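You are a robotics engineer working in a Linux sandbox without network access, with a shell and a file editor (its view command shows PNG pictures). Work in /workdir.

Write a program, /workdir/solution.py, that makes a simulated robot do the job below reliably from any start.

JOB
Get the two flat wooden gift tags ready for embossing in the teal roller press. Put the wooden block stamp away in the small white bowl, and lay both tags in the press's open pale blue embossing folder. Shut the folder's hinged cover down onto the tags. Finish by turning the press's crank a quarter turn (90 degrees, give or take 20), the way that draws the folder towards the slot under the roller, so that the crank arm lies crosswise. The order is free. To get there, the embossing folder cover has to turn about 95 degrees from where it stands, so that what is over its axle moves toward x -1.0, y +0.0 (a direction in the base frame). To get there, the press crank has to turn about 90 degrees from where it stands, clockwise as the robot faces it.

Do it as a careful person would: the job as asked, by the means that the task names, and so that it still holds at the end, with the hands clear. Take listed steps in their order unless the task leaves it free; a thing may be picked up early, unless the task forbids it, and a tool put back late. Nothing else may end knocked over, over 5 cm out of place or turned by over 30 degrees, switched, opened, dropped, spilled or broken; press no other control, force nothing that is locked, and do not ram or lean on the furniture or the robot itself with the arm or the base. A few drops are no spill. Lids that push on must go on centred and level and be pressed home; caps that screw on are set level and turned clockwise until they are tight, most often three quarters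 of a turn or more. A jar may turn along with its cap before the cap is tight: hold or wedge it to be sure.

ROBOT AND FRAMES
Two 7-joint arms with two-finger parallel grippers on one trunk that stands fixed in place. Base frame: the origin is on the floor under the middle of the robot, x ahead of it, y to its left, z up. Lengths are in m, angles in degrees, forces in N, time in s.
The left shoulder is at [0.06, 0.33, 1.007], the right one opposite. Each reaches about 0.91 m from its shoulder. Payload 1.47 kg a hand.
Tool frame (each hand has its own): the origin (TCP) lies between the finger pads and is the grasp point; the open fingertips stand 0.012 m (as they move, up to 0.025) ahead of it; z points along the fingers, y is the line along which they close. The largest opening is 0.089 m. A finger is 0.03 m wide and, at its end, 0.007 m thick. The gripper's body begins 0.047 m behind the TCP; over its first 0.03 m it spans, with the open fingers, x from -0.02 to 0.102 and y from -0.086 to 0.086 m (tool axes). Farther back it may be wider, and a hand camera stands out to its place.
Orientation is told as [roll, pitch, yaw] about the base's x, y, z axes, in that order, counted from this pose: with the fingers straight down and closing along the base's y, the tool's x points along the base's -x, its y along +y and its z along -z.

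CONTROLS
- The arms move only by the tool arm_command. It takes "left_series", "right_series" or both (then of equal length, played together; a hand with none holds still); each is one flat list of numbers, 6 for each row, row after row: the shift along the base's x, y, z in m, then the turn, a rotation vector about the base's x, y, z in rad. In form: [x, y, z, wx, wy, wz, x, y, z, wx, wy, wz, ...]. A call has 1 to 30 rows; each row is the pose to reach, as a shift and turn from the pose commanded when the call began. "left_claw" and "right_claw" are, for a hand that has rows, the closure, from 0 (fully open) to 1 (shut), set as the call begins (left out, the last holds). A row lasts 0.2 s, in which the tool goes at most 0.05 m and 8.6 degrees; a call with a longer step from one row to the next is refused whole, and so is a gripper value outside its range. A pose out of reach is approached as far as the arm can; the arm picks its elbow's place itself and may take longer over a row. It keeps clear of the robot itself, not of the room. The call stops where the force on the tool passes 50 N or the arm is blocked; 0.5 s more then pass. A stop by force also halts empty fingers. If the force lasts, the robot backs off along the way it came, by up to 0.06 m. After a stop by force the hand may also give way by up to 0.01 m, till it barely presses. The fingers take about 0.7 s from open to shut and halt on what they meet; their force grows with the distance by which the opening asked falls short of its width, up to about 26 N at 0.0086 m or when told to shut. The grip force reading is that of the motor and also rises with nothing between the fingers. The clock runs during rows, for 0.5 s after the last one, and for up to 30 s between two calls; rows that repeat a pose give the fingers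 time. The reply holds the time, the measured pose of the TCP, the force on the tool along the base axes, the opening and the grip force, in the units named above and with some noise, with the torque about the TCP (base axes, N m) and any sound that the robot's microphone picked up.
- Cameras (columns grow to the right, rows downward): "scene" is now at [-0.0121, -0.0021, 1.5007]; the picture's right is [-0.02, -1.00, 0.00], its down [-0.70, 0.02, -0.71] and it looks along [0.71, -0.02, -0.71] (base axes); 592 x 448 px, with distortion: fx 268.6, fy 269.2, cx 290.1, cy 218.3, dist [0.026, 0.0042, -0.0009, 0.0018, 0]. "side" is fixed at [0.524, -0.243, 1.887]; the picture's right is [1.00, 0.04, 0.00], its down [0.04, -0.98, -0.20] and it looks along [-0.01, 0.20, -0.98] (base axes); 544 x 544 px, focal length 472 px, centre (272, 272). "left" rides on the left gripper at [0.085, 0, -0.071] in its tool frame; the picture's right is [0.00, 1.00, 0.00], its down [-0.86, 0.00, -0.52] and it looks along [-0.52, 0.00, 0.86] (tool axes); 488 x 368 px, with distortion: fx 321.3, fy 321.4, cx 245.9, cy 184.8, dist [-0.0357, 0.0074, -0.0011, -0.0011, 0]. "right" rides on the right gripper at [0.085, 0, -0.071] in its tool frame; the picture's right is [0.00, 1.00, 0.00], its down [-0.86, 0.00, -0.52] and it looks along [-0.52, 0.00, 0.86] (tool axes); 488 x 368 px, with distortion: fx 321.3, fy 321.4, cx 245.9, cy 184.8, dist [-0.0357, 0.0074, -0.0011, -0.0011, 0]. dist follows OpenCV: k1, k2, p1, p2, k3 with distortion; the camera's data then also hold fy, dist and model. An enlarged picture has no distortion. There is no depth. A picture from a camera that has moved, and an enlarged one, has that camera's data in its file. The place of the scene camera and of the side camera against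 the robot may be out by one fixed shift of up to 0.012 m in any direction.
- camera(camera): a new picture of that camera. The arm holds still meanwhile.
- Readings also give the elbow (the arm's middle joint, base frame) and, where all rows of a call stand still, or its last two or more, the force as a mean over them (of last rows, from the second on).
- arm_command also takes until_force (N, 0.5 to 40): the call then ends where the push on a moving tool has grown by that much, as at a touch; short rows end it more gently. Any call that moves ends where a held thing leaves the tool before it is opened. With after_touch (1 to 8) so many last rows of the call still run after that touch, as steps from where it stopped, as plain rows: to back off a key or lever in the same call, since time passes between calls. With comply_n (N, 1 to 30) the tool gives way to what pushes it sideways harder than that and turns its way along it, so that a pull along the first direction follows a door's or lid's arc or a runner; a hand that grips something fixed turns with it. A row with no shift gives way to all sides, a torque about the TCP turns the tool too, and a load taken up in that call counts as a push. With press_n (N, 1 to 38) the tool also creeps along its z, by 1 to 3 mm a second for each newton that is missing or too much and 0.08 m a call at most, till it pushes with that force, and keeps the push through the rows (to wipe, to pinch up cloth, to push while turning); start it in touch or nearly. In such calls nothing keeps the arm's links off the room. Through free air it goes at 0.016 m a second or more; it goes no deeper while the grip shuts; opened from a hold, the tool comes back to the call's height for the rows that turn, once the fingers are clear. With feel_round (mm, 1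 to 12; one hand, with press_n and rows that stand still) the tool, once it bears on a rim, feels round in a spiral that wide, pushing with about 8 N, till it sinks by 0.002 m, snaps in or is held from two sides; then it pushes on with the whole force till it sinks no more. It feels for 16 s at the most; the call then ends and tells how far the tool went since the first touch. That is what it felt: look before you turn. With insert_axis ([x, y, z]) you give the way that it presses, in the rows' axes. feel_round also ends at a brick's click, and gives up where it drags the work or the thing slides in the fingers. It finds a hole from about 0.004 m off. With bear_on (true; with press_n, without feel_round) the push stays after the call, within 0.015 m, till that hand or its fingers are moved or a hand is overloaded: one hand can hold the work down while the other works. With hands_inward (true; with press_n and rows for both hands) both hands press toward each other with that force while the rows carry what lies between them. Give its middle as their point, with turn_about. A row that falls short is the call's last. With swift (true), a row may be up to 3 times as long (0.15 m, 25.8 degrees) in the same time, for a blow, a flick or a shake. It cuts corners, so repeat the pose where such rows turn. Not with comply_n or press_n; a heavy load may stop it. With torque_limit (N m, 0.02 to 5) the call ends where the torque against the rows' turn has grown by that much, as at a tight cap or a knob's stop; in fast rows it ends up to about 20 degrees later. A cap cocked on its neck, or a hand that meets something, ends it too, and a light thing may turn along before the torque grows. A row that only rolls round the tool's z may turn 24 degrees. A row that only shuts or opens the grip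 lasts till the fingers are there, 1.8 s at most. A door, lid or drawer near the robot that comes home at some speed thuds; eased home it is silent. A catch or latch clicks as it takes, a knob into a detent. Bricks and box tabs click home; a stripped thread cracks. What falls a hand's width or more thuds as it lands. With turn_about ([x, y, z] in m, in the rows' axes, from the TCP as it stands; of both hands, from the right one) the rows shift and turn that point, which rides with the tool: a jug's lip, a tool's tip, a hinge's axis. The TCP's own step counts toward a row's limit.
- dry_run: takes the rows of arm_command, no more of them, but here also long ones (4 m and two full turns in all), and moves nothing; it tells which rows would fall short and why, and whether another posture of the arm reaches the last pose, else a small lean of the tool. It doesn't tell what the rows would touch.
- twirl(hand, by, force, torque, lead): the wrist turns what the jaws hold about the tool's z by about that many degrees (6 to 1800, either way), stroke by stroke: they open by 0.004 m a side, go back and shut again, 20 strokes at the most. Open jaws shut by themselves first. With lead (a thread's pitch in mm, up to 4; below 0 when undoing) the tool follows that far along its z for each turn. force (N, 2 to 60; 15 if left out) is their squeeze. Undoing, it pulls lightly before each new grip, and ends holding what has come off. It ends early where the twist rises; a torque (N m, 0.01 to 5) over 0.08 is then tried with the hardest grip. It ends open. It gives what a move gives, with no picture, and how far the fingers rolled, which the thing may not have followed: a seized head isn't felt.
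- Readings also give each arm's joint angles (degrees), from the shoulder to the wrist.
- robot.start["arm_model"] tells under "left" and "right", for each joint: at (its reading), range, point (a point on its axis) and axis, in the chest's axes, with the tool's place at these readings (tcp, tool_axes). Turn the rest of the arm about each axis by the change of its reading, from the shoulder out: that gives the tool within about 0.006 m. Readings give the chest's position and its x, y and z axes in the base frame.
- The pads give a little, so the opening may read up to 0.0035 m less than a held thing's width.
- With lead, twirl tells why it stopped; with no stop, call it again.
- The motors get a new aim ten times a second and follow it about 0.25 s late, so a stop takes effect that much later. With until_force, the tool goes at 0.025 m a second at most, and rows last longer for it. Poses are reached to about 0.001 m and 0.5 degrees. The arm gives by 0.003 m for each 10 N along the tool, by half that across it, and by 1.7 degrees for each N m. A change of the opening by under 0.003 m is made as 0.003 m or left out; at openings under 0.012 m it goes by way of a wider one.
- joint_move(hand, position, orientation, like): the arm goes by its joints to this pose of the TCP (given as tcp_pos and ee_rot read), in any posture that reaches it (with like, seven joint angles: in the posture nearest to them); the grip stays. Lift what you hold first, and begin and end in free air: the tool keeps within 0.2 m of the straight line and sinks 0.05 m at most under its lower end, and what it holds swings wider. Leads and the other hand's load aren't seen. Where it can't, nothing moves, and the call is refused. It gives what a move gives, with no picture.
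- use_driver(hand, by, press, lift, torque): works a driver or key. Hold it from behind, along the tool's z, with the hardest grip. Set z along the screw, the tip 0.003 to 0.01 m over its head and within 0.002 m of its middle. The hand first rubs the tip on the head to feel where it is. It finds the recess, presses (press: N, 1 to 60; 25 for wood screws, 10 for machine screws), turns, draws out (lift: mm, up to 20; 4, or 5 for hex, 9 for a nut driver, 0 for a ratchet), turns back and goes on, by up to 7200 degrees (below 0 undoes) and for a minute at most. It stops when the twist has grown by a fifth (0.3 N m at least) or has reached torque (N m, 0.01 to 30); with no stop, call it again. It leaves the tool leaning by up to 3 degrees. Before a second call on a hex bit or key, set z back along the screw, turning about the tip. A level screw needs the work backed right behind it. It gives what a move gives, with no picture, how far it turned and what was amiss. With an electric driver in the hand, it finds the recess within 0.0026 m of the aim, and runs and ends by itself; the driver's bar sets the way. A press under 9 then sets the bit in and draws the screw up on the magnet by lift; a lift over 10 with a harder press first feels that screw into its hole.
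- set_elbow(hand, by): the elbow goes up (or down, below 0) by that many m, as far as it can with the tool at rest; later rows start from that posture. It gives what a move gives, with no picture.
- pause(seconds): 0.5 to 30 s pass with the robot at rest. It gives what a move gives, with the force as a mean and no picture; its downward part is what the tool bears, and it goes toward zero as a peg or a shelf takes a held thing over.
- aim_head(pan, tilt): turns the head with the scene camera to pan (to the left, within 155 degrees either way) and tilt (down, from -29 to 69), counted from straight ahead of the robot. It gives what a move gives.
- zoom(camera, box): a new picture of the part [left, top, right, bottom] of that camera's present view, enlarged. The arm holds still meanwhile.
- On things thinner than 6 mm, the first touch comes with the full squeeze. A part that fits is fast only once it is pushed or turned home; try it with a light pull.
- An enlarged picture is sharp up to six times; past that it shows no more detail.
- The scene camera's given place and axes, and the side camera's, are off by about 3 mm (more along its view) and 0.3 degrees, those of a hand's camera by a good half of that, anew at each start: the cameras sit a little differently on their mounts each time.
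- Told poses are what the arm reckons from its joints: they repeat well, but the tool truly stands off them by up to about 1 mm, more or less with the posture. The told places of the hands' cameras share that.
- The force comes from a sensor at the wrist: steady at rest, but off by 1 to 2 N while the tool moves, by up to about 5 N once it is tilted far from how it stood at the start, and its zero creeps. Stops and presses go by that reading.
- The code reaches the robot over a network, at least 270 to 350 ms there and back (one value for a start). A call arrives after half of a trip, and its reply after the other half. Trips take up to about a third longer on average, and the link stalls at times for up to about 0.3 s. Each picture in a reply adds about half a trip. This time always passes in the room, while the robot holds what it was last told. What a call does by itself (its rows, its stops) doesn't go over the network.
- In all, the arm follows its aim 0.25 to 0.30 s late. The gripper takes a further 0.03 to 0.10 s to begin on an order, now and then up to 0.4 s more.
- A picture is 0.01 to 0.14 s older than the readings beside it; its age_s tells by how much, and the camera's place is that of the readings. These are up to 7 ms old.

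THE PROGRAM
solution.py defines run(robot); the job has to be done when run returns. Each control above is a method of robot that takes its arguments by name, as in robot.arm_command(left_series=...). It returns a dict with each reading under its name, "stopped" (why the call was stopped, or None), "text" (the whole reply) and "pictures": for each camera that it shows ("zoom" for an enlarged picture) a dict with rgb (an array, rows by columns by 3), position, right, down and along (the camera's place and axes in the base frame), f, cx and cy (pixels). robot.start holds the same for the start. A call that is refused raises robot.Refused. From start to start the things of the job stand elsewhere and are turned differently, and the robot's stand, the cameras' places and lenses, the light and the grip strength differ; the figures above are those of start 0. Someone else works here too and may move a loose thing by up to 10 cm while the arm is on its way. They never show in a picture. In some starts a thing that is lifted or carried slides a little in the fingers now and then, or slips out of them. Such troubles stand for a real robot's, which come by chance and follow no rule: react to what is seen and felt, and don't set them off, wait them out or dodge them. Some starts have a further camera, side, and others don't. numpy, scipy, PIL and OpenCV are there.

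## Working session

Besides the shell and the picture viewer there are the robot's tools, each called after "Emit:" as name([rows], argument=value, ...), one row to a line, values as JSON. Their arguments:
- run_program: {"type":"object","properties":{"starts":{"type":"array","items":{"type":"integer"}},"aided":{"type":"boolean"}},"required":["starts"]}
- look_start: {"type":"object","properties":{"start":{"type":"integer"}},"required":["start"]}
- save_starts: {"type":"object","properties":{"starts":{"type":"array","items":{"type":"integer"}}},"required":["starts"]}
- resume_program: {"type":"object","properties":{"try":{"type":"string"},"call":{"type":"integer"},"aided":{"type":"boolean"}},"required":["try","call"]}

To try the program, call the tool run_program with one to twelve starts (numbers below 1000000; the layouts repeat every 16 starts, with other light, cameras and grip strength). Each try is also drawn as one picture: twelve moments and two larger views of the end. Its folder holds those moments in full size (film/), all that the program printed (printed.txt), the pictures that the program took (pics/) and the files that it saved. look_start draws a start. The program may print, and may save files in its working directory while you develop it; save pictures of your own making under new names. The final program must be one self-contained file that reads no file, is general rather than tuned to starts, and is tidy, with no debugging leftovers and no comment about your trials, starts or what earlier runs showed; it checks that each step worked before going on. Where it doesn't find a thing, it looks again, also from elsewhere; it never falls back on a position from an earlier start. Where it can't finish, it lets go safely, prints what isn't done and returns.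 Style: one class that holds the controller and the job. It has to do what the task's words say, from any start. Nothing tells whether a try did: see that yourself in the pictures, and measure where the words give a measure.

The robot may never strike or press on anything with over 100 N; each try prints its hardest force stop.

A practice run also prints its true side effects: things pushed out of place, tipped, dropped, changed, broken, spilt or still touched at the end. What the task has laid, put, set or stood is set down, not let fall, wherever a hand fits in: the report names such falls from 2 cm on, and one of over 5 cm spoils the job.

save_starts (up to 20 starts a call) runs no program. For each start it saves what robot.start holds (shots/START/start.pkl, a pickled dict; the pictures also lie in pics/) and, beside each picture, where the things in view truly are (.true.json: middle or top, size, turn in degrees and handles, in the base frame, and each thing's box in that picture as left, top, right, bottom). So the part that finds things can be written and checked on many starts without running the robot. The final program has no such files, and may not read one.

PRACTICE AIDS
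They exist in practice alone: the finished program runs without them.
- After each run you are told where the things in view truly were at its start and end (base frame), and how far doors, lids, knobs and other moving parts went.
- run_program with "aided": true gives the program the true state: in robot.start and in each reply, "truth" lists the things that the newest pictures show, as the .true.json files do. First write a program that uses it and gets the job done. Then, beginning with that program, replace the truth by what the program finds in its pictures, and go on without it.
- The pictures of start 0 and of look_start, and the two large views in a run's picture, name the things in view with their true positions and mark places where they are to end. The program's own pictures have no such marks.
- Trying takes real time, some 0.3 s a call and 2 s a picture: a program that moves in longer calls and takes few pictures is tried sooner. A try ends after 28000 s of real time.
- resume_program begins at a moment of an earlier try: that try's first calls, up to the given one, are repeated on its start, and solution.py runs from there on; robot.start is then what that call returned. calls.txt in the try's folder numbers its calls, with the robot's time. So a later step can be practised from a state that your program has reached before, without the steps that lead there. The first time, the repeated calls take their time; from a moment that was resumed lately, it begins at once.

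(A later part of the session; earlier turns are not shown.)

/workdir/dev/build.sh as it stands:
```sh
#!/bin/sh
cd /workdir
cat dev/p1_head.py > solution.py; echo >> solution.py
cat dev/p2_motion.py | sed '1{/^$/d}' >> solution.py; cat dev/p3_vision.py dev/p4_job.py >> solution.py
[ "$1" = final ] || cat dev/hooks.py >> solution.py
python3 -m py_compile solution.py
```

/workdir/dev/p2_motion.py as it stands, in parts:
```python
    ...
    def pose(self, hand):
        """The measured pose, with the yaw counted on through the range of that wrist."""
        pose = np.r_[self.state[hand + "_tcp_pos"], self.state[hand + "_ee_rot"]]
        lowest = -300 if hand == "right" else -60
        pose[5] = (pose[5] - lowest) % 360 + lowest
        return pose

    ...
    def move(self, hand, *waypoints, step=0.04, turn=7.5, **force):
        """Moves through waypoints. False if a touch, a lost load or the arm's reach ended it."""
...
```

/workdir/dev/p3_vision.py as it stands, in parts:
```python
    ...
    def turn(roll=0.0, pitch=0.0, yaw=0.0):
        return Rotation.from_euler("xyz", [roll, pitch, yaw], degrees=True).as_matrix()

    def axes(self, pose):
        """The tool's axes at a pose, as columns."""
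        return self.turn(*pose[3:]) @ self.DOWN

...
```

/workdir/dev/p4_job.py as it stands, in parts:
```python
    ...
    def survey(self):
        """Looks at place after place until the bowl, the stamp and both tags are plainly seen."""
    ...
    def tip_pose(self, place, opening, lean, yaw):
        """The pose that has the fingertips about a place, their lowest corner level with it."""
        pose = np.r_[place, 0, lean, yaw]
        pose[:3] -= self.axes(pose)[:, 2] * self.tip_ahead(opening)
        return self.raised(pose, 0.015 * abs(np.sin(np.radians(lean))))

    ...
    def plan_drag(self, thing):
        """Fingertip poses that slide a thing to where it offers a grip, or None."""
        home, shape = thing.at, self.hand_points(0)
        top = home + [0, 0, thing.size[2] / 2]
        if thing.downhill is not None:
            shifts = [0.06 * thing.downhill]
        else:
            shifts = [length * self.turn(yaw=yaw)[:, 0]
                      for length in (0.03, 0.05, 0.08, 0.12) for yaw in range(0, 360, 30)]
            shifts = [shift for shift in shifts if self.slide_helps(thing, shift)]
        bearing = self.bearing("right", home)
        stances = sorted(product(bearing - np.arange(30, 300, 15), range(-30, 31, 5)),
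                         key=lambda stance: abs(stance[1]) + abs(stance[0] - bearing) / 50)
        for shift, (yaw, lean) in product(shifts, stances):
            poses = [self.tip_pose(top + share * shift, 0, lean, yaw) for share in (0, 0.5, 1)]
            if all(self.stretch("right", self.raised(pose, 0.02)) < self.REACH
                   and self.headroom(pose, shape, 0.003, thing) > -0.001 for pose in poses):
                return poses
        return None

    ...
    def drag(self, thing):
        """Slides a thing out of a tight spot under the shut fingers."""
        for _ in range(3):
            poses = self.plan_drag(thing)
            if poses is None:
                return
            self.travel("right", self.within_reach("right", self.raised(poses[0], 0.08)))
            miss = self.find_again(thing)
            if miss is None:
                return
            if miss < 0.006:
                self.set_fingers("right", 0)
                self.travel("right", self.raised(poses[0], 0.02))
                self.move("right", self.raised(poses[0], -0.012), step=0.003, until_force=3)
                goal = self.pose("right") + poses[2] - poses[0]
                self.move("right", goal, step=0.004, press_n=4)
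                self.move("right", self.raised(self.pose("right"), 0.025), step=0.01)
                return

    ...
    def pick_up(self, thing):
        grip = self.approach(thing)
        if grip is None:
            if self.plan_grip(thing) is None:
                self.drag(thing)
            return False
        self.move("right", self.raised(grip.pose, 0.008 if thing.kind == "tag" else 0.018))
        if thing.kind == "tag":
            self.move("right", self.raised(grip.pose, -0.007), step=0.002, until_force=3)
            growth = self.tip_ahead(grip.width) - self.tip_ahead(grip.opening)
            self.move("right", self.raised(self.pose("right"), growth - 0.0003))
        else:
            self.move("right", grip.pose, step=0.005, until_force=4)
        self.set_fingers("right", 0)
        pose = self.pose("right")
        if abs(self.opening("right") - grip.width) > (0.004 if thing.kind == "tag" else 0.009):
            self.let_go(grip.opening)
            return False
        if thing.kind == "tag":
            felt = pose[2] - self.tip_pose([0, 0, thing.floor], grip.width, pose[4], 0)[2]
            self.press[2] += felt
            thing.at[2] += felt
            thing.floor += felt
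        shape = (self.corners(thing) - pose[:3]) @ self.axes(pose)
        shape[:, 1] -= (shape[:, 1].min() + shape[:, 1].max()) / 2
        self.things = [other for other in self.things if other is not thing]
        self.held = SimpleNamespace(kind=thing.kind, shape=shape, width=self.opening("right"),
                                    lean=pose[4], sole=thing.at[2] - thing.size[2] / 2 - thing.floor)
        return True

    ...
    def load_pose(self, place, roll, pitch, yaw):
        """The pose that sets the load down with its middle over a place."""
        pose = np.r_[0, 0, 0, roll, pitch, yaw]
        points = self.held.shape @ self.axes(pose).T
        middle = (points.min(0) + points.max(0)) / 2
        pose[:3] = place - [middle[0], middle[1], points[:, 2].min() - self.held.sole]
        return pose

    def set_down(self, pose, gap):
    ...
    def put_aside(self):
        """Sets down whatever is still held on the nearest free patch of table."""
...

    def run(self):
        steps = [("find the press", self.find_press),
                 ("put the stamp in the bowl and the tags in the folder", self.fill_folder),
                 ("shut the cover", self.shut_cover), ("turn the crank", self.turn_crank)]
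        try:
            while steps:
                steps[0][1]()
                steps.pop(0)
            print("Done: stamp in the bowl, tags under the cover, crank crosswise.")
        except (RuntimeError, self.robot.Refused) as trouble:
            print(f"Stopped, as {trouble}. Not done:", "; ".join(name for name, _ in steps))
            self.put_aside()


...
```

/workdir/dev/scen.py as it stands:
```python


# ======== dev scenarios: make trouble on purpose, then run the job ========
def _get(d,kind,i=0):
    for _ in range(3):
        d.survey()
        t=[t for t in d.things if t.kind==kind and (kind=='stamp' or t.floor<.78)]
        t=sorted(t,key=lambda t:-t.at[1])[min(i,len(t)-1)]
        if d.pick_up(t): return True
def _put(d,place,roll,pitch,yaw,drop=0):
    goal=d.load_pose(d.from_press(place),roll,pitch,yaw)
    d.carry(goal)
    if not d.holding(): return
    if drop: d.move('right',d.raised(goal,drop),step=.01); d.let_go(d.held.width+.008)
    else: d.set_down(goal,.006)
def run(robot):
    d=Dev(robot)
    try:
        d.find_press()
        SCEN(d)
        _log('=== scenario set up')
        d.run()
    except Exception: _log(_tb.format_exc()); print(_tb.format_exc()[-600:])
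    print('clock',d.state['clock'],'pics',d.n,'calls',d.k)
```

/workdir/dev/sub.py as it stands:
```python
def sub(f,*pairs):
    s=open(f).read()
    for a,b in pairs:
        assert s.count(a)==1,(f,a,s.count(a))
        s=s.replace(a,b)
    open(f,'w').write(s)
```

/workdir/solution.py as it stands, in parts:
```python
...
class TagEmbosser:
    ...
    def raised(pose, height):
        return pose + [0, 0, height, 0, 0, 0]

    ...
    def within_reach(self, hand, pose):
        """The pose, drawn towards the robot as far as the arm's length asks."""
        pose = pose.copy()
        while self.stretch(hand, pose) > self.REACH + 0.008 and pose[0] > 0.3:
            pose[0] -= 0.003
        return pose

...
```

```bash
cd /workdir; cut -c1-260 runs/009_start12/log.txt | head -90; ls runs/009_start12
```

```text
    #1 2.8 r n8 [0.3798, -0.3797, 1.1299] [-0.1, 0.2, -45.0] F [0.2, 0.4, 0.1] op 0.0888 J [50, -40, -36, 115, -22, 98, -117] 
    #2 5.2 l n8 [0.5105, 0.139, 1.0294] [0.3, 12.1, 5.0] F [0.2, -0.1, -0.3] op 0.0888 J [43, 12, -26, 90, 9, 89, -158] 
  #3 pic 1 left wood[0.598, 0.035, 0.819] y-90.0 t0 bead[0.64, -0.376, 0.776] y120.0 t0 plyw[0.643, -0.155, 0.761] y-140.0 t0 plyw[0.483, -0.207, 0.761] y95.0 t0 cover=95.0 crank=0.0
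    #4 9.1 l n12 [0.41, 0.2515, 1.0604] [-34.3, -8.0, 20.1] F [-0.1, -0.4, 0.1] op 0.0888 J [34, -47, -29, 146, 6, 52, -156] 
  #5 pic 2 left wood[0.598, 0.035, 0.819] y-90.0 t0 bead[0.64, -0.376, 0.776] y120.0 t0 plyw[0.643, -0.155, 0.761] y-140.0 t0 plyw[0.483, -0.207, 0.761] y95.0 t0 cover=95.0 crank=0.0
measure_press [] -> True press=[0.6096, 0.1512, 0.7583, 0.1781] watch_bias=[-0.0006, -0.0023, 0.0, -0.5827] cpu0.1
    #6 13.4 r n14 [0.58, 0.0256, 0.9821] [0.0, -0.1, -11.9] F [0.0, 0.2, 0.5] op 0.0888 J [56, 37, -35, 68, 20, 80, -144] 
  #7 pic 3 right wood[0.598, 0.035, 0.819] y-90.0 t0 bead[0.64, -0.376, 0.776] y120.0 t0 plyw[0.643, -0.155, 0.761] y-140.0 t0 plyw[0.483, -0.207, 0.761] y95.0 t0 cover=95.0 crank=0.0
    #8 17.3 r n8 [0.5653, -0.1976, 1.0044] [0.3, 14.8, -29.0] F [0.0, 0.1, 0.1] op 0.0888 J [44, 24, -44, 84, 24, 90, -152] 
  #9 pic 4 right wood[0.598, 0.035, 0.819] y-90.0 t0 bead[0.64, -0.376, 0.776] y120.0 t0 plyw[0.643, -0.155, 0.761] y-140.0 t0 plyw[0.483, -0.207, 0.761] y95.0 t0 cover=95.0 crank=0.0
see_bowl [0.6385, -0.3752, 0.7913] 0.70
survey [] -> True bowl=[0.6385, -0.3752, 0.7913] things=[<stamp [0.5976 0.0343 0.8213] y90 q1.00 h0.019>, <tag [ 0.4827 -0.2075  0.7598] y95 q0.99 h0.003>, <tag [ 0.6432 -0.1559  0.7598] y220 q1.00 h0.003>] cpu1.4
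    #10 23.2 r n19 [0.6435, -0.1559, 0.856] [-0.4, 0.1, -140.5] F [0.2, 0.0, 0.2] op 0.0888 J [56, 47, -55, 87, 41, 67, -46] 
    #11 24.9 r n3 [0.6434, -0.1559, 0.856] [-0.4, 0.1, -140.5] F [0.3, 0.0, 0.1] op 0.072 J [56, 47, -55, 87, 41, 67, -46] 
  #12 pic 5 right wood[0.598, 0.035, 0.819] y-90.0 t0 bead[0.64, -0.376, 0.776] y120.0 t0 plyw[0.643, -0.155, 0.761] y-140.0 t0 plyw[0.483, -0.207, 0.761] y95.0 t0 cover=95.0 crank=0.0
find_again [<tag [ 0.6438 -0.1553  0.7598] y220 q1.00 h0.003>] -> 0.0010 cpu0.0
    #13 27.1 r n4 [0.6437, -0.1553, 0.792] [0.1, -0.1, -140.4] F [0.2, 0.0, -0.2] op 0.072 J [55, 52, -52, 89, 45, 61, -48] 
  #14 pic 6 right wood[0.598, 0.035, 0.819] y-90.0 t0 bead[0.64, -0.376, 0.776] y120.0 t0 plyw[0.643, -0.155, 0.761] y-140.0 t0 plyw[0.483, -0.207, 0.761] y95.0 t0 cover=95.0 crank=0.0
find_again [<tag [ 0.6442 -0.1554  0.7598] y219 q1.00 h0.003>] -> 0.0004 cpu0.0
approach [<tag [ 0.6442 -0.1554  0.7598] y219 q1.00 h0.003>] -> {'pose': '[0.6442, -0.1554, 0.7767, 0.0, 0.0, -140.5051]', 'opening': '0.0720', 'width': '0.0560'} cpu0.1
    #15 28.6 r n1 [0.644, -0.1554, 0.7847] [0.1, -0.1, -140.4] F [0.2, 0.2, 0.2] op 0.072 J [54, 53, -51, 89, 46, 60, -48] 
    #16 30.5 r n8 [0.6445, -0.1549, 0.7785] [0.0, -0.1, -140.4] F [0.2, 0.1, 0.7] op 0.072 J [54, 54, -50, 89, 46, 59, -49] STOP
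    #17 31.6 r n1 [0.6444, -0.155, 0.7814] [0.0, -0.1, -140.5] F [0.1, 0.1, 0.4] op 0.072 J [54, 53, -51, 89, 46, 59, -48] 
    #18 33.2 r n3 [0.6446, -0.1553, 0.7822] [0.0, 0.0, -140.4] F [0.3, -0.6, 2.6] op 0.0559 J [54, 53, -50, 89, 46, 59, -48] 
pick_up [<tag [ 0.6442 -0.1554  0.7616] y219 q1.00 h0.003>] -> True held=<held c[-0.0004  0.      0.0206] w0.0559> cpu0.1
    #19 35.1 r n3 [0.6442, -0.1556, 0.7952] [0.1, 0.0, -140.4] F [0.2, 0.1, 0.1] op 0.0559 J [54, 52, -51, 89, 45, 60, -48] 
    #20 40.3 r n22 [0.4598, -0.2955, 0.798] [0.0, 0.2, -19.7] F [0.3, 0.0, 0.0] op 0.0559 J [49, 7, -43, 142, 9, 32, -162] 
    #21 45.5 r n22 [0.2352, -0.1524, 0.796] [0.2, 0.0, -10.1] F [0.4, -0.2, 0.1] op 0.0559 J [61, -24, -20, 172, -16, 31, -113] 
    #22 50.4 r n22 [0.0354, -0.0226, 0.7961] [-0.2, -0.1, -1.5] F [0.0, 0.0, 0.1] op 0.0559 J [90, -10, 4, 161, 1, 29, -85]  right hand out of reach, approached as far as the arm can: row 20 (row 20: the arm would meet the robot's body; short by 0.006 m and 0.
carry [[0, 0, 0, 0, 0, 0]] -> False cpu0.4
    #23 51.7 r n22 [0.0358, -0.0224, 0.7823] [-0.2, -0.1, -1.6] F [0.2, 0.0, 0.1] op 0.0559 J [89, -7, 5, 161, 1, 26, -84]  right hand out of reach, approached as far as the arm can: row 2 (row 2: the arm would meet the robot's body; short by 0.006 m and 0.0 d
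    #24 53.4 r n3 [0.0358, -0.0224, 0.7824] [-0.2, -0.1, -1.6] F [0.1, 0.0, 0.3] op 0.064 J [89, -7, 5, 161, 1, 26, -84] 
    #25 55.0 r n4 [0.0351, -0.0218, 0.8133] [-0.1, -0.1, -1.6] F [0.1, 0.0, 0.2] op 0.064 J [89, -13, 5, 160, 2, 33, -85] 
    #26 59.3 r n17 [0.5803, 0.0246, 0.9819] [-0.2, 0.2, -11.7] F [0.2, -0.1, 0.1] op 0.064 J [49, 35, -24, 68, 13, 79, -141] 
    #27 61.1 r n3 [0.58, 0.0248, 0.9823] [-0.2, 0.1, -11.7] F [0.1, 0.0, 0.2] op 0.0888 J [49, 34, -24, 68, 13, 79, -141] 
  #28 pic 7 right wood[0.598, 0.035, 0.819] y-90.0 t0 bead[0.64, -0.376, 0.776] y120.0 t0 plyw[0.037, -0.022, 0.741] y-2.0 t0 plyw[0.483, -0.207, 0.761] y95.0 t0 cover=95.0 crank=0.0
    #29 64.7 r n8 [0.5653, -0.1971, 1.0062] [0.0, 14.9, -29.0] F [0.3, -0.2, -0.1] op 0.0888 J [37, 22, -34, 84, 20, 90, -149] 
  #30 pic 8 right wood[0.598, 0.035, 0.819] y-90.0 t0 bead[0.64, -0.376, 0.776] y120.0 t0 plyw[0.037, -0.022, 0.741] y-2.0 t0 plyw[0.483, -0.207, 0.761] y95.0 t0 cover=95.0 crank=0.0
see_bowl [0.6381, -0.3738, 0.7931] 0.70
    #31 68.2 r n7 [0.5812, -0.3917, 1.0062] [0.0, 14.9, -50.5] F [0.2, 0.1, 0.1] op 0.0888 J [21, 24, -42, 83, 23, 91, -151] 
  #32 pic 9 right wood[0.598, 0.035, 0.819] y-90.0 t0 bead[0.64, -0.376, 0.776] y120.0 t0 plyw[0.037, -0.022, 0.741] y-2.0 t0 plyw[0.483, -0.207, 0.761] y95.0 t0 cover=95.0 crank=0.0
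see_bowl [0.6388, -0.3745, 0.7931] 0.77
    #33 71.7 r n6 [0.4844, -0.2781, 1.0061] [0.1, 15.1, -36.7] F [0.1, -0.1, 0.0] op 0.0888 J [37, 0, -35, 109, 9, 82, -143] 
  #34 pic 10 right wood[0.598, 0.035, 0.819] y-90.0 t0 bead[0.64, -0.376, 0.776] y120.0 t0 plyw[0.037, -0.022, 0.741] y-2.0 t0 plyw[0.483, -0.207, 0.761] y95.0 t0 cover=95.0 crank=0.0
see_bowl [0.6383, -0.3753, 0.7931] 0.76
    #35 75.5 r n7 [0.6527, -0.2012, 1.002] [0.0, 0.0, -35.7] F [0.0, 0.1, 0.3] op 0.0888 J [35, 30, -33, 74, 16, 79, -141] 
  #36 pic 11 right wood[0.598, 0.035, 0.819] y-90.0 t0 bead[0.64, -0.376, 0.776] y120.0 t0 plyw[0.037, -0.022, 0.741] y-2.0 t0 plyw[0.483, -0.207, 0.761] y95.0 t0 cover=95.0 crank=0.0
see_bowl [0.6388, -0.3739, 0.7931] 0.75
    #37 80.0 r n12 [0.5781, -0.5649, 1.0057] [-0.2, 15.1, -68.4] F [0.0, -0.1, 0.2] op 0.0888 J [-2, 36, -42, 67, 30, 98, -152] 
  #38 pic 12 right wood[0.598, 0.035, 0.819] y-90.0 t0 bead[0.64, -0.376, 0.776] y120.0 t0 plyw[0.037, -0.022, 0.741] y-2.0 t0 plyw[0.483, -0.207, 0.761] y95.0 t0 cover=95.0 crank=0.0
see_bowl [0.6453, -0.3918, 0.7931] 0.68
    #39 85.2 r n16 [0.4857, -0.0514, 1.006] [-0.1, 15.0, -10.8] F [0.2, -0.1, -0.2] op 0.0888 J [46, 17, -20, 88, 14, 87, -145] 
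  #40 pic 13 right wood[0.598, 0.035, 0.819] y-90.0 t0 bead[0.64, -0.376, 0.776] y120.0 t0 plyw[0.037, -0.022, 0.741] y-2.0 t0 plyw[0.483, -0.207, 0.761] y95.0 t0 cover=95.0 crank=0.0
    #41 89.6 r n12 [0.6836, -0.3908, 1.0019] [0.1, -0.2, -53.5] F [0.2, -0.3, 0.0] op 0.0888 J [17, 36, -36, 66, 20, 82, -142] 
  #42 pic 14 right wood[0.598, 0.035, 0.819] y-90.0 t0 bead[0.64, -0.376, 0.776] y120.0 t0 plyw[0.037, -0.022, 0.741] y-2.0 t0 plyw[0.483, -0.207, 0.761] y95.0 t0 cover=95.0 crank=0.0
see_bowl [0.6412, -0.3745, 0.7931] 0.81
    #43 93.1 r n8 [0.4795, -0.4634, 1.0059] [0.2, 15.1, -61.0] F [0.2, 0.1, 0.1] op 0.0888 J [17, 3, -41, 106, 11, 83, -145] 
  #44 pic 15 right wood[0.598, 0.035, 0.819] y-90.0 t0 bead[0.64, -0.376, 0.776] y120.0 t0 plyw[0.037, -0.022, 0.741] y-2.0 t0 plyw[0.483, -0.207, 0.761] y95.0 t0 cover=95.0 crank=0.0
see_bowl [0.6344, -0.3773, 0.7931] 0.63
survey [] -> True bowl=[0.6412, -0.3745, 0.7931] things=[<stamp [0.5975 0.0345 0.8231] y90 q1.00 h0.019>, <tag [ 0.4829 -0.2075  0.7616] y95 q1.00 h0.003>, <tag [ 0.7638 -0.4194  0.7616] y286 q0.71 h0.003>] cpu6.7
    #45 98.3 r n15 [0.5895, 0.0355, 0.9419] [-0.2, -20.2, 0.1] F [0.0, 0.2, 0.3] op 0.0888 J [49, 24, -13, 95, -9, 45, -136] 
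  #46 pic 16 right wood[0.598, 0.035, 0.819] y-90.0 t0 bead[0.64, -0.376, 0.776] y120.0 t0 plyw[0.037, -0.022, 0.741] y-2.0 t0 plyw[0.483, -0.207, 0.761] y95.0 t0 cover=95.0 crank=0.0
find_again [<stamp [0.5956 0.0348 0.8231] y90 q1.00 h0.019>] -> 0.0021 cpu0.0
    #47 100.9 r n3 [0.5894, 0.0351, 0.9418] [-0.2, -20.1, 0.1] F [0.1, 0.2, 0.2] op 0.0 J [49, 24, -13, 95, -9, 45, -136] 
    #48 102.5 r n4 [0.5886, 0.0341, 0.881] [0.0, -19.8, 0.0] F [-0.1, 0.1, 0.3] op 0.0 J [50, 28, -15, 99, -8, 37, -136] 
    #49 105.2 r n11 [0.5896, 0.0344, 0.8612] [0.0, -19.8, 0.0] F [0.2, 0.3, 0.6] op 0.0 J [49, 30, -14, 100, -8, 34, -135] STOP
    #50 109.4 r n17 [0.6327, 0.0846, 0.8578] [0.0, -19.8, 0.0] F [-0.1, 0.2, 0.1] op 0.0 J [47, 43, -11, 79, -6, 42, -136] 
    #51 110.8 r n3 [0.6321, 0.0841, 0.883] [0.0, -19.8, 0.0] F [0.1, 0.1, 0.0] op 0.0 J [47, 41, -11, 78, -6, 45, -136] 
drag [<stamp [0.5956 0.0348 0.8231] y90 q1.00 h0.019>] -> None cpu0.1
=== scenario set up
    #52 115.6 r n17 [0.38, -0.3795, 1.1299] [0.1, -0.1, -45.3] F [0.3, 0.0, 0.2] op 0.0 J [32, -33, -27, 116, -14, 94, -126] 
    #53 118.9 l n12 [0.5102, 0.1392, 1.0298] [0.0, 12.1, 4.8] F [-0.2, -0.3, -0.1] op 0.0888 J [45, 12, -29, 90, 10, 89, -159] 
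  #54 pic 17 left wood[0.598, 0.031, 0.819] y-92.0 t0 bead[0.64, -0.376, 0.776] y120.0 t0 plyw[0.037, -0.023, 0.741] y-2.0 t0 plyw[0.483, -0.207, 0.761] y95.0 t0 cover=95.1 crank=0.2
    #55 122.7 l n12 [0.41, 0.2511, 1.06] [-34.0, -8.0, 19.9] F [-0.8, -0.6, -0.3] op 0.0888 J [34, -47, -29, 146, 5, 52, -156] 
  #56 pic 18 left wood[0.598, 0.031, 0.819] y-92.0 t0 bead[0.64, -0.376, 0.776] y120.0 t0 plyw[0.037, -0.022, 0.741] y-2.0 t0 plyw[0.483, -0.207, 0.761] y95.0 t0 cover=95.1 crank=0.2
measure_press [] -> True press=[0.6095, 0.1512, 0.7582, 0.1569] watch_bias=[-0.0004, -0.0021, 0.0, -0.49] cpu0.2
  #57 pic 19 left wood[0.598, 0.031, 0.819] y-92.0 t0 bead[0.64, -0.376, 0.776] y120.0 t0 plyw[0.037, -0.023, 0.741] y-2.0 t0 plyw[0.483, -0.207, 0.761] y95.0 t0 cover=95.1 crank=0.2
check_press [] -> None cpu0.0
    #58 127.5 r n14 [0.5801, 0.0255, 0.981] [-0.1, 0.0, -11.9] F [0.0, 0.2, 0.1] op 0.0 J [45, 33, -16, 69, 9, 78, -138] 
    #59 129.6 r n3 [0.5801, 0.0254, 0.9811] [-0.1, 0.0, -11.9] F [-0.1, 0.1, 0.1] op 0.0888 J [45, 33, -16, 69, 9, 78, -138] 
  #60 pic 20 right wood[0.598, 0.031, 0.819] y-92.0 t0 bead[0.64, -0.376, 0.776] y120.0 t0 plyw[0.037, -0.023, 0.741] y-2.0 t0 plyw[0.483, -0.207, 0.761] y95.0 t0 cover=95.1 crank=0.2
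    #61 133.0 r n8 [0.5643, -0.1975, 1.0049] [-0.1, 14.9, -28.9] F [0.7, 0.0, 0.1] op 0.0888 J [29, 20, -23, 85, 16, 88, -147] 
  #62 pic 21 right wood[0.598, 0.031, 0.819] y-92.0 t0 bead[0.64, -0.376, 0.776] y120.0 t0 plyw[0.037, -0.023, 0.741] y-2.0 t0 plyw[0.483, -0.207, 0.761] y95.0 t0 cover=95.1 crank=0.2
see_bowl [0.6321, -0.3585, 0.7912] 0.69
    #63 136.5 r n7 [0.5816, -0.3919, 1.0039] [0.2, 15.1, -50.7] F [0.3, 0.0, 0.4] op 0.0888 J [14, 22, -33, 83, 20, 90, -149] 
  #64 pic 22 right wood[0.598, 0.031, 0.819] y-92.0 t0 bead[0.64, -0.376, 0.776] y120.0 t0 plyw[0.037, -0.023, 0.741] y-2.0 t0 plyw[0.483, -0.207, 0.761] y95.0 t0 cover=95.1 crank=0.2
see_bowl [0.6406, -0.3755, 0.7912] 0.77
    #65 139.8 r n6 [0.4841, -0.2782, 1.0036] [0.1, 14.9, -36.3] F [0.3, -0.1, -0.2] op 0.0888 J [27, 0, -25, 109, 9, 82, -144] 
  #66 pic 23 right wood[0.598, 0.031, 0.819] y-92.0 t0 bead[0.64, -0.376, 0.776] y120.0 t0 plyw[0.037, -0.023, 0.741] y-2.0 t0 plyw[0.483, -0.207, 0.761] y95.0 t0 cover=95.1 crank=0.2
see_bowl [0.6396, -0.3753, 0.7912] 0.74
calls.txt
film
film.png
log.txt
pics
printed.txt
solution.py
v01.pkl
v02.pkl
v03.pkl
v04.pkl
v05.pkl
v06.pkl
v07.pkl
v08.pkl
v09.pkl
v10.pkl
v11.pkl
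v12.pkl
v13.pkl
v14.pkl
v15.pkl
v16.pkl
v17.pkl
v18.pkl
v19.pkl
v20.pkl
v21.pkl
v22.pkl
v23.pkl
v24.pkl
v25.pkl
v26.pkl
v27.pkl
v28.pkl
v29.pkl
v30.pkl
```

```bash
cd /workdir; cat dev/sub.py; python3 - <<'E'
import sys; sys.path.insert(0,'dev')
from sub import sub
sub('dev/p4_job.py',
('''        pose = np.r_[0, 0, 0, roll, pitch, yaw]
        points = self.held.shape @ self.axes(pose).T
        middle = (points.min(0) + points.max(0)) / 2
        pose[:3] = place - [middle[0], middle[1], points[:, 2].min() - self.held.sole]
        return pose
''','''        points = self.held.shape @ self.axes([0, 0, 0, roll, pitch, yaw]).T
        foot = np.r_[(points.min(0) + points.max(0))[:2] / 2, points[:, 2].min() - self.held.sole]
        return np.r_[place - foot, roll, pitch, yaw]
'''),
('''            poses = [self.tip_pose(top + share * shift, 0, lean, yaw) for share in (0, 0.5, 1)]
''','''            touch = top - self.turn(yaw=yaw)[:, 0] * 0.014 * np.sign(lean)
            poses = [self.tip_pose(touch + share * shift, 0, lean, yaw) for share in (0, 0.5, 1)]
'''),
('''                goal = self.pose("right") + poses[2] - poses[0]
                self.move("right", goal, step=0.004, press_n=4)
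''','''                pose = self.pose("right")
                self.move("right", *[pose] * 4, pose + poses[2] - poses[0], step=0.006, press_n=4)
'''))
E
python3 - <<'E'
import numpy as np
from scipy.spatial.transform import Rotation as R
D=np.diag([-1.,1,-1])
for lean in(-20,20):
    A=R.from_euler('xyz',[0,lean,0],degrees=True).as_matrix()@D
    print(lean,[ (A@[s*.015,0,0]).round(4) for s in(-1,1)])
E
cat > dev/scen1.py <<'E'
def SCEN(d):
    _get(d,'tag',0); _put(d,[0,-.214,.046],0,0,0,drop=.014)
    d.survey()
    t=[t for t in d.things if t.kind=='stamp'][0]
    d.plan_drag=lambda th:[d.tip_pose(th.at+[.014,0,.0095]+np.array([.03,.045,0])*k,0,-20,0) for k in (0,.5,1)]
    d.drag(t); del d.plan_drag
E
```

```text
def sub(f,*pairs):
    s=open(f).read()
    for a,b in pairs:
        assert s.count(a)==1,(f,a,s.count(a))
        s=s.replace(a,b)
    open(f,'w').write(s)
-20 [array([0.0141, 0.    , 0.0051]), array([-0.0141,  0.    , -0.0051])]
20 [array([ 0.0141,  0.    , -0.0051]), array([-0.0141,  0.    ,  0.0051])]
```

```bash
cd /workdir; python3 - <<'E'
import sys; sys.path.insert(0,'dev')
from sub import sub
sub('dev/p4_job.py',
('''    def run(self):
''','''    def stand_down(self):
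        """Leaves nothing in the fingers and the hands above the work."""
        try:
            self.put_aside()
            for hand in ("right", "left"):
                pose = self.pose(hand)
                if self.press is not None and pose[2] < self.press[2] + 0.22:
                    self.move(hand, self.within_reach(hand, self.raised(pose, 0.1)), until_force=10)
        except self.robot.Refused as refusal:
            print("The hands stay where they are:", refusal)

    def run(self):
'''),
('''for name, _ in steps))
            self.put_aside()
''','''for name, _ in steps))
            self.stand_down()
'''))
E
dev/build.sh; cat dev/scen.py dev/scen1.py >> solution.py
```

```text
(no output)
```

Emit:
run_program(starts=[12], aided=true)

```text
start 12: the program ran to its end; ended at 283 s after 147 calls; force stops 0; side effects: none; picture: runs/010_start12/film.png
truly, at the start (base frame, m): wood block stamp middle [0.598, 0.035, 0.819], turned -90.0 degrees; bead dish middle [0.64, -0.376, 0.776], turned 120.0 degrees; plywood gift tag middle [0.643, -0.155, 0.761], turned -140.0 degrees; embossing folder top [0.608, 0.035, 0.806], turned -90.0 degrees; plywood gift tag middle [0.483, -0.207, 0.761], turned 95.0 degrees; embossing folder cover middle [0.68, 0.035, 0.876], turned to 95.0 degrees (shut 0.0, open 99.0); press crank middle [0.484, 0.15, 0.863], turned to 0.0 degrees (shut 0.0, open 360.0)
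truly, at the end (base frame, m): wood block stamp middle [0.642, -0.377, 0.777], turned -72.0 degrees; bead dish middle [0.64, -0.376, 0.776], turned 120.0 degrees; plywood gift tag middle [0.602, 0.072, 0.808], turned 0.0 degrees; embossing folder top [0.608, 0.049, 0.806], turned -90.0 degrees; plywood gift tag middle [0.602, 0.001, 0.807], turned 180.0 degrees; embossing folder cover middle [0.607, 0.049, 0.813], turned to 3.6 degrees (shut 0.0, open 99.0); press crank middle [0.484, 0.118, 0.831], turned to 89.0 degrees (shut 0.0, open 360.0); press roller middle [0.61, 0.15, 0.831], turned to 40.7 degrees (shut 0.0, open 360.0); embossing press middle [0.61, 0.15, 0.819], turned -90.0 degrees; press bed middle [0.61, 0.049, 0.8], slid to 0.0142 (shut 0.0, open 0.23); punch lever middle [0.791, 0.37, 0.808], turned to -9.0 degrees (shut -9.0, open 2.0); circle punch middle [0.791, 0.37, 0.784], turned -90.0 degrees
truly, parts that move: embossing folder cover turns from 0 (shut) to 99 (open) degrees: 95 at the start, 3.6 to 95.2 on the way, 3.6 at the end; press crank turns from 0 (shut) to 360 (open) degrees: 0 at the start, 0 to 89 on the way, 89 at the end; press roller turns from 0 (shut) to 360 (open) degrees: 0 at the start, 0 to 40.7 on the way, 40.7 at the end; press bed slides from 0 (shut) to 230 (open) mm: 0 at the start, 0 to 14.2 on the way, 14.2 at the end; punch plunger slides from 0 (shut) to 16 (open) mm: -0 at the start, -0 to -0 on the way, -0 at the end; punch lever turns from -9 (shut) to 2 (open) degrees: -9 at the start, -9 to -9 on the way, -9 at the end
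Done: stamp in the bowl, tags under the cover, crank crosswise.
clock 282.8 pics 41 calls 147
```

```bash
cd /workdir; python3 dev/brief.py runs/010*; grep -v '^    #' runs/010_start12/log.txt | sed 's/bead\[[^]]*\] y[^ ]* t0//' | cut -c1-230 | sed -n 12,70p
```

```text
010_start12 S4:s.00t.99t.00 pickT S8:s.00t.00t.00 drag S14:s.00t.00t.00 pickS S21:t.00t.00s.00 pickT S28:t.00s.00t.00 pickT S35:t.00t.00s.00 co91.0 reset co3.00 cr-1.0 cr92.0
approach [<tag [ 0.644  -0.1554  0.7597] y220 q1.00 h0.003>] -> {'pose': '[0.644, -0.1554, 0.7766, 0.0, 0.0, -140.4815]', 'opening': '0.0720', 'width': '0.0560'} cpu0.1
pick_up [<tag [ 0.644  -0.1554  0.7616] y220 q1.00 h0.003>] -> True held=<held c[0.     0.     0.0207] w0.0559> cpu0.1
carry [[0.61, -0.0628, 0.8284, 0.0, 0.0, 0.0]] -> True cpu0.2
  #27 pic 7 right wood[0.598, 0.035, 0.819] y-90.0 t0  plyw[0.612, -0.124, 0.761] y-7.0 t180 plyw[0.483, -0.207, 0.761] y95.0 t0 cover=95.0 crank=0.0
  #29 pic 8 right wood[0.598, 0.035, 0.819] y-90.0 t0  plyw[0.612, -0.124, 0.761] y-7.0 t180 plyw[0.483, -0.207, 0.761] y95.0 t0 cover=95.0 crank=0.0
see_bowl [0.6344, -0.3721, 0.7931] 0.71
survey [] -> True bowl=[0.6344, -0.3721, 0.7931] things=[<stamp [0.5972 0.0345 0.8231] y90 q1.00 h0.019>, <tag [ 0.6118 -0.1246  0.7616] y353 q1.00 h0.003>, <tag [ 0.4831 -0.2074  0.7616] y95 q1.00 h0.003>] cpu1.7
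  #31 pic 9 right wood[0.598, 0.035, 0.819] y-90.0 t0  plyw[0.612, -0.124, 0.761] y-7.0 t180 plyw[0.483, -0.207, 0.761] y95.0 t0 cover=95.0 crank=0.0
find_again [<stamp [0.5959 0.0345 0.8231] y90 q1.00 h0.019>] -> 0.0014 cpu0.0
drag [<stamp [0.5959 0.0345 0.8231] y90 q1.00 h0.019>] -> None cpu0.1
=== scenario set up
  #39 pic 10 left wood[0.605, 0.036, 0.819] y-71.0 t0  plyw[0.612, -0.124, 0.761] y-7.0 t180 plyw[0.483, -0.207, 0.761] y95.0 t0 cover=95.1 crank=0.6
  #41 pic 11 left wood[0.605, 0.036, 0.819] y-71.0 t0  plyw[0.612, -0.124, 0.761] y-7.0 t180 plyw[0.483, -0.207, 0.761] y95.0 t0 cover=95.1 crank=0.6
measure_press [] -> True press=[0.6097, 0.1511, 0.758, 0.2312] watch_bias=[-0.0003, -0.002, 0.0, -0.5878] cpu0.2
  #42 pic 12 left wood[0.605, 0.036, 0.819] y-71.0 t0  plyw[0.612, -0.124, 0.761] y-7.0 t180 plyw[0.483, -0.207, 0.761] y95.0 t0 cover=95.1 crank=0.6
check_press [] -> None cpu0.0
  #45 pic 13 right wood[0.605, 0.036, 0.819] y-71.0 t0  plyw[0.612, -0.124, 0.761] y-7.0 t180 plyw[0.483, -0.207, 0.761] y95.0 t0 cover=95.1 crank=0.6
  #47 pic 14 right wood[0.605, 0.036, 0.819] y-71.0 t0  plyw[0.612, -0.124, 0.761] y-7.0 t180 plyw[0.483, -0.207, 0.761] y95.0 t0 cover=95.1 crank=0.6
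see_bowl [0.6389, -0.3755, 0.791] 0.70
survey [] -> True bowl=[0.6389, -0.3755, 0.791] things=[<stamp [0.6047 0.0357 0.821 ] y109 q1.00 h0.019>, <tag [ 0.6122 -0.1255  0.7595] y-7 q1.00 h0.003>, <tag [ 0.4827 -0.2078  0.7595] y95 q1.00 h0.003>] cpu1.6
free_slot [] -> None cpu0.0
  #50 pic 15 right wood[0.605, 0.036, 0.819] y-71.0 t0  plyw[0.612, -0.124, 0.761] y-7.0 t180 plyw[0.483, -0.207, 0.761] y95.0 t0 cover=95.1 crank=0.6
find_again [<stamp [0.6054 0.0369 0.821 ] y108 q1.00 h0.019>] -> 0.0018 cpu0.0
  #52 pic 16 right wood[0.605, 0.036, 0.819] y-71.0 t0  plyw[0.612, -0.124, 0.761] y-7.0 t180 plyw[0.483, -0.207, 0.761] y95.0 t0 cover=95.1 crank=0.6
find_again [<stamp [0.605  0.0378 0.821 ] y109 q0.99 h0.019>] -> 0.0010 cpu0.0
approach [<stamp [0.605  0.0378 0.821 ] y109 q0.99 h0.019>] -> {'pose': '[0.6039, 0.0409, 0.8409, 0.0, -8.0, -71.4518]', 'opening': '0.0470', 'width': '0.0310'} cpu0.1
pick_up [<stamp [0.605  0.0378 0.821 ] y109 q0.99 h0.019>] -> True held=<held c[-0.0004  0.      0.0209] w0.0319> cpu0.1
carry [[0.6473, -0.4008, 0.8287, 0.0, -8.1, -71.8]] -> True cpu0.2
  #59 pic 17 right wood[0.649, -0.405, 0.834] y-72.0 t0  plyw[0.612, -0.124, 0.761] y-7.0 t180 plyw[0.483, -0.207, 0.761] y95.0 t0 cover=95.1 crank=0.6
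check_load [view] -> None held=<held c[-0.0004  0.      0.0209] w0.0319> cpu0.0
see_bowl [0.641, -0.3749, 0.791] 0.76
set_down [[0.6399, -0.3717, 0.7997, 0.0, -8.1, -71.8], 0.0120] -> True cpu0.0
put_aside [] -> None cpu0.0
  #64 pic 18 left wood[0.642, -0.377, 0.777] y-72.0 t0  plyw[0.612, -0.124, 0.761] y-7.0 t180 plyw[0.483, -0.207, 0.761] y95.0 t0 cover=95.1 crank=0.6
check_press [] -> None cpu0.0
  #67 pic 19 right wood[0.642, -0.377, 0.777] y-72.0 t0  plyw[0.612, -0.124, 0.761] y-7.0 t180 plyw[0.483, -0.207, 0.761] y95.0 t0 cover=95.1 crank=0.6
  #69 pic 20 right wood[0.642, -0.377, 0.777] y-72.0 t0  plyw[0.612, -0.124, 0.761] y-7.0 t180 plyw[0.483, -0.207, 0.761] y95.0 t0 cover=95.1 crank=0.6
see_bowl [0.6344, -0.3717, 0.791] 0.83
  #71 pic 21 right wood[0.642, -0.377, 0.777] y-72.0 t0  plyw[0.612, -0.124, 0.761] y-7.0 t180 plyw[0.483, -0.207, 0.761] y95.0 t0 cover=95.1 crank=0.6
see_bowl [0.6378, -0.3758, 0.791] 0.81
survey [] -> True bowl=[0.6344, -0.3717, 0.791] things=[<tag [ 0.6122 -0.1255  0.7595] y-7 q1.00 h0.003>, <tag [ 0.4828 -0.2075  0.7595] y95 q1.00 h0.003>, <stamp [ 0.6415 -0.3772  0.779 ] y108 q1.00 h0.019>] cpu2.4
free_slot [] -> [-0.008, -0.093, 0.046] cpu0.0
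  #74 pic 22 right wood[0.642, -0.377, 0.777] y-72.0 t0  plyw[0.612, -0.124, 0.761] y-7.0 t180 plyw[0.483, -0.207, 0.761] y95.0 t0 cover=95.1 crank=0.6
find_again [<tag [ 0.6118 -0.124   0.7595] y-7 q1.00 h0.003>] -> 0.0016 cpu0.0
  #77 pic 23 right wood[0.642, -0.377, 0.777] y-72.0 t0  plyw[0.612, -0.124, 0.761] y-7.0 t180 plyw[0.483, -0.207, 0.761] y95.0 t0 cover=95.1 crank=0.6
find_again [<tag [ 0.6116 -0.1239  0.7595] y-7 q1.00 h0.003>] -> 0.0003 cpu0.0
approach [<tag [ 0.6116 -0.1239  0.7595] y-7 q1.00 h0.003>] -> {'pose': '[0.6116, -0.1239, 0.7786, 0.0, 0.0, -7.4038]', 'opening': '0.0640', 'width': '0.0560'} cpu0.1
pick_up [<tag [ 0.6116 -0.1239  0.7615] y-7 q1.00 h0.003>] -> True held=<held c[-0.0003  0.      0.0207] w0.0559> cpu0.1
free_slot [] -> [-0.008, -0.093, 0.046] cpu0.0
plan_laying [[-0.008, -0.093, 0.046]] -> [0.6018, 0.0581, 0.8284, 0.0, 0.0, 0.2312] cpu0.0
carry [[0.6018, 0.0581, 0.8284, 0.0, 0.0, 0.2312]] -> True cpu0.2
  #84 pic 24 right wood[0.642, -0.377, 0.777] y-72.0 t0  plyw[0.603, 0.059, 0.827] y0.0 t179 plyw[0.483, -0.207, 0.761] y95.0 t0 cover=95.1 crank=0.6
check_load [view] -> None held=<held c[-0.002   0.      0.0208] w0.0559> cpu0.0
plan_laying [[-0.008, -0.093, 0.046]] -> [0.6001, 0.0581, 0.8284, 0.0, 0.0, 0.2312] cpu0.0
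set_down [[0.6001, 0.0581, 0.8284, 0.0, 0.0, 0.2312], 0.0080] -> True cpu0.0
put_aside [] -> None cpu0.0
  #89 pic 25 left wood[0.642, -0.377, 0.777] y-72.0 t0  plyw[0.602, 0.058, 0.807] y0.0 t180 plyw[0.483, -0.207, 0.761] y95.0 t0 cover=95.2 crank=0.6
check_press [] -> None cpu0.0
  #92 pic 26 right wood[0.642, -0.377, 0.777] y-72.0 t0  plyw[0.602, 0.058, 0.807] y0.0 t180 plyw[0.483, -0.207, 0.761] y95.0 t0 cover=95.2 crank=0.6
```

View /workdir/runs/010_start12/film.png

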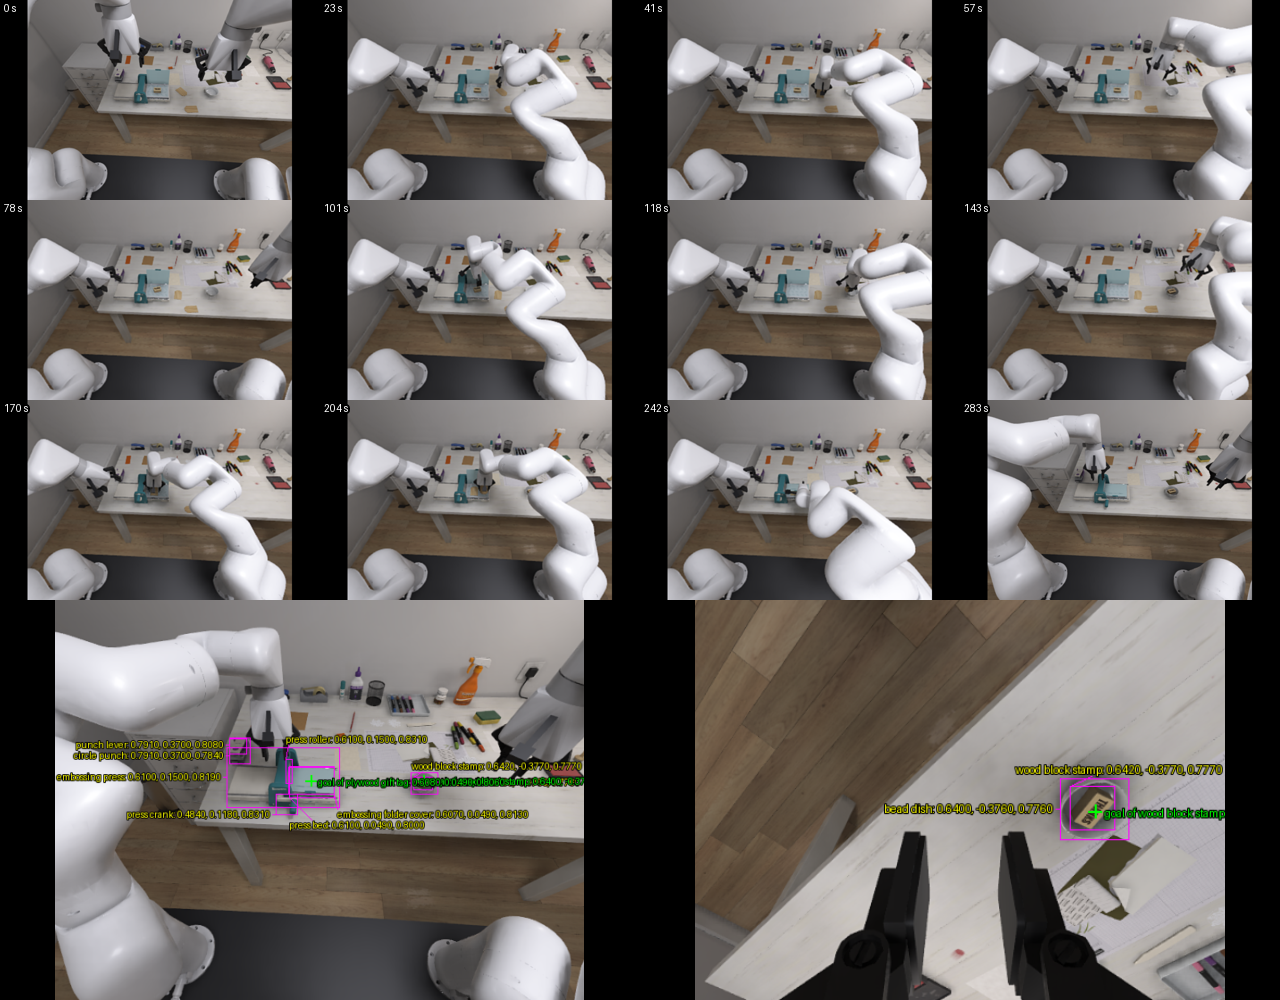

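```bash
cd /workdir; grep -n -A8 '#31 pic 9' runs/010_start12/log.txt | cut -c1-200; grep -n '^    #3[2-6] ' runs/010_start12/log.txt | cut -c1-200; sed -n 33,37p runs/010_start12/calls.txt | cut -c1-300; cat dev/t_grip.py
```

```text
41:  #31 pic 9 right wood[0.598, 0.035, 0.819] y-90.0 t0 bead[0.64, -0.376, 0.776] y120.0 t0 plyw[0.612, -0.124, 0.761] y-7.0 t180 plyw[0.483, -0.207, 0.761] y95.0 t0 cover=95.0 crank=0.0
42-find_again [<stamp [0.5959 0.0345 0.8231] y90 q1.00 h0.019>] -> 0.0014 cpu0.0
43-    #32 64.5 r n3 [0.6026, 0.0351, 0.9412] [0.0, -19.9, 0.0] F [0.1, 0.0, 0.0] op 0.0 J [60, 28, -28, 92, 2, 45, -144] 
44-    #33 66.2 r n4 [0.6029, 0.0343, 0.8806] [0.0, -19.9, 0.0] F [-0.1, -0.2, 0.1] op 0.0 J [59, 32, -26, 96, 2, 37, -143] 
45-    #34 68.8 r n11 [0.6023, 0.0344, 0.8613] [0.0, -19.9, 0.1] F [0.2, 0.2, 0.7] op 0.0 J [60, 34, -27, 97, 5, 35, -144] STOP
46-    #35 72.4 r n14 [0.6332, 0.0793, 0.8608] [0.0, -19.8, 0.0] F [-0.1, -0.2, 0.1] op 0.0 J [56, 44, -24, 80, 6, 42, -143] 
47-    #36 73.8 r n3 [0.6327, 0.0789, 0.8861] [0.0, -19.9, 0.0] F [0.0, -0.1, 0.0] op 0.0 J [56, 42, -24, 79, 5, 45, -143] 
48-drag [<stamp [0.5959 0.0345 0.8231] y90 q1.00 h0.019>] -> None cpu0.1
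49-=== scenario set up
43:    #32 64.5 r n3 [0.6026, 0.0351, 0.9412] [0.0, -19.9, 0.0] F [0.1, 0.0, 0.0] op 0.0 J [60, 28, -28, 92, 2, 45, -144] 
44:    #33 66.2 r n4 [0.6029, 0.0343, 0.8806] [0.0, -19.9, 0.0] F [-0.1, -0.2, 0.1] op 0.0 J [59, 32, -26, 96, 2, 37, -143] 
45:    #34 68.8 r n11 [0.6023, 0.0344, 0.8613] [0.0, -19.9, 0.1] F [0.2, 0.2, 0.7] op 0.0 J [60, 34, -27, 97, 5, 35, -144] STOP
46:    #35 72.4 r n14 [0.6332, 0.0793, 0.8608] [0.0, -19.8, 0.0] F [-0.1, -0.2, 0.1] op 0.0 J [56, 44, -24, 80, 6, 42, -143] 
47:    #36 73.8 r n3 [0.6327, 0.0789, 0.8861] [0.0, -19.9, 0.0] F [0.0, -0.1, 0.0] op 0.0 J [56, 42, -24, 79, 5, 45, -143] 
33 66.2 s arm_command
34 68.8 s arm_command
35 72.4 s arm_command
36 73.8 s arm_command
37 78.4 s arm_command
import pickle,sys
src=open('solution.py').read().split('# ======== dev hooks')[0]; exec(src)
st=pickle.load(open('shots/0/start.pkl','rb'))
e=TagEmbosser(SimpleNamespace(start=st))
for px,py in ((.61,.15),(.66,.2),(.71,.1)):
  e.press=np.array([px,py,.76,0]); e.bowl=np.array([px,py-.6,.793])
  for yaw in (90,110,70):
    print(px,py,yaw)
    for x in (.04,.025,.01,-.01,-.03,-.05):
        row=''
        for y in np.arange(-.075,.07,.01):
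            t=SimpleNamespace(kind='stamp',size=np.array([.052,.031,.019]),at=e.from_press([x,y-.115,.063]),yaw=yaw,floor=.806); e.things=[t]
            g=e.plan_grip(t); row+='.' if g is None else ('w' if g.width<.04 else 'L')
        print('   %+.3f'%x,row)
    if px>.62: break
```

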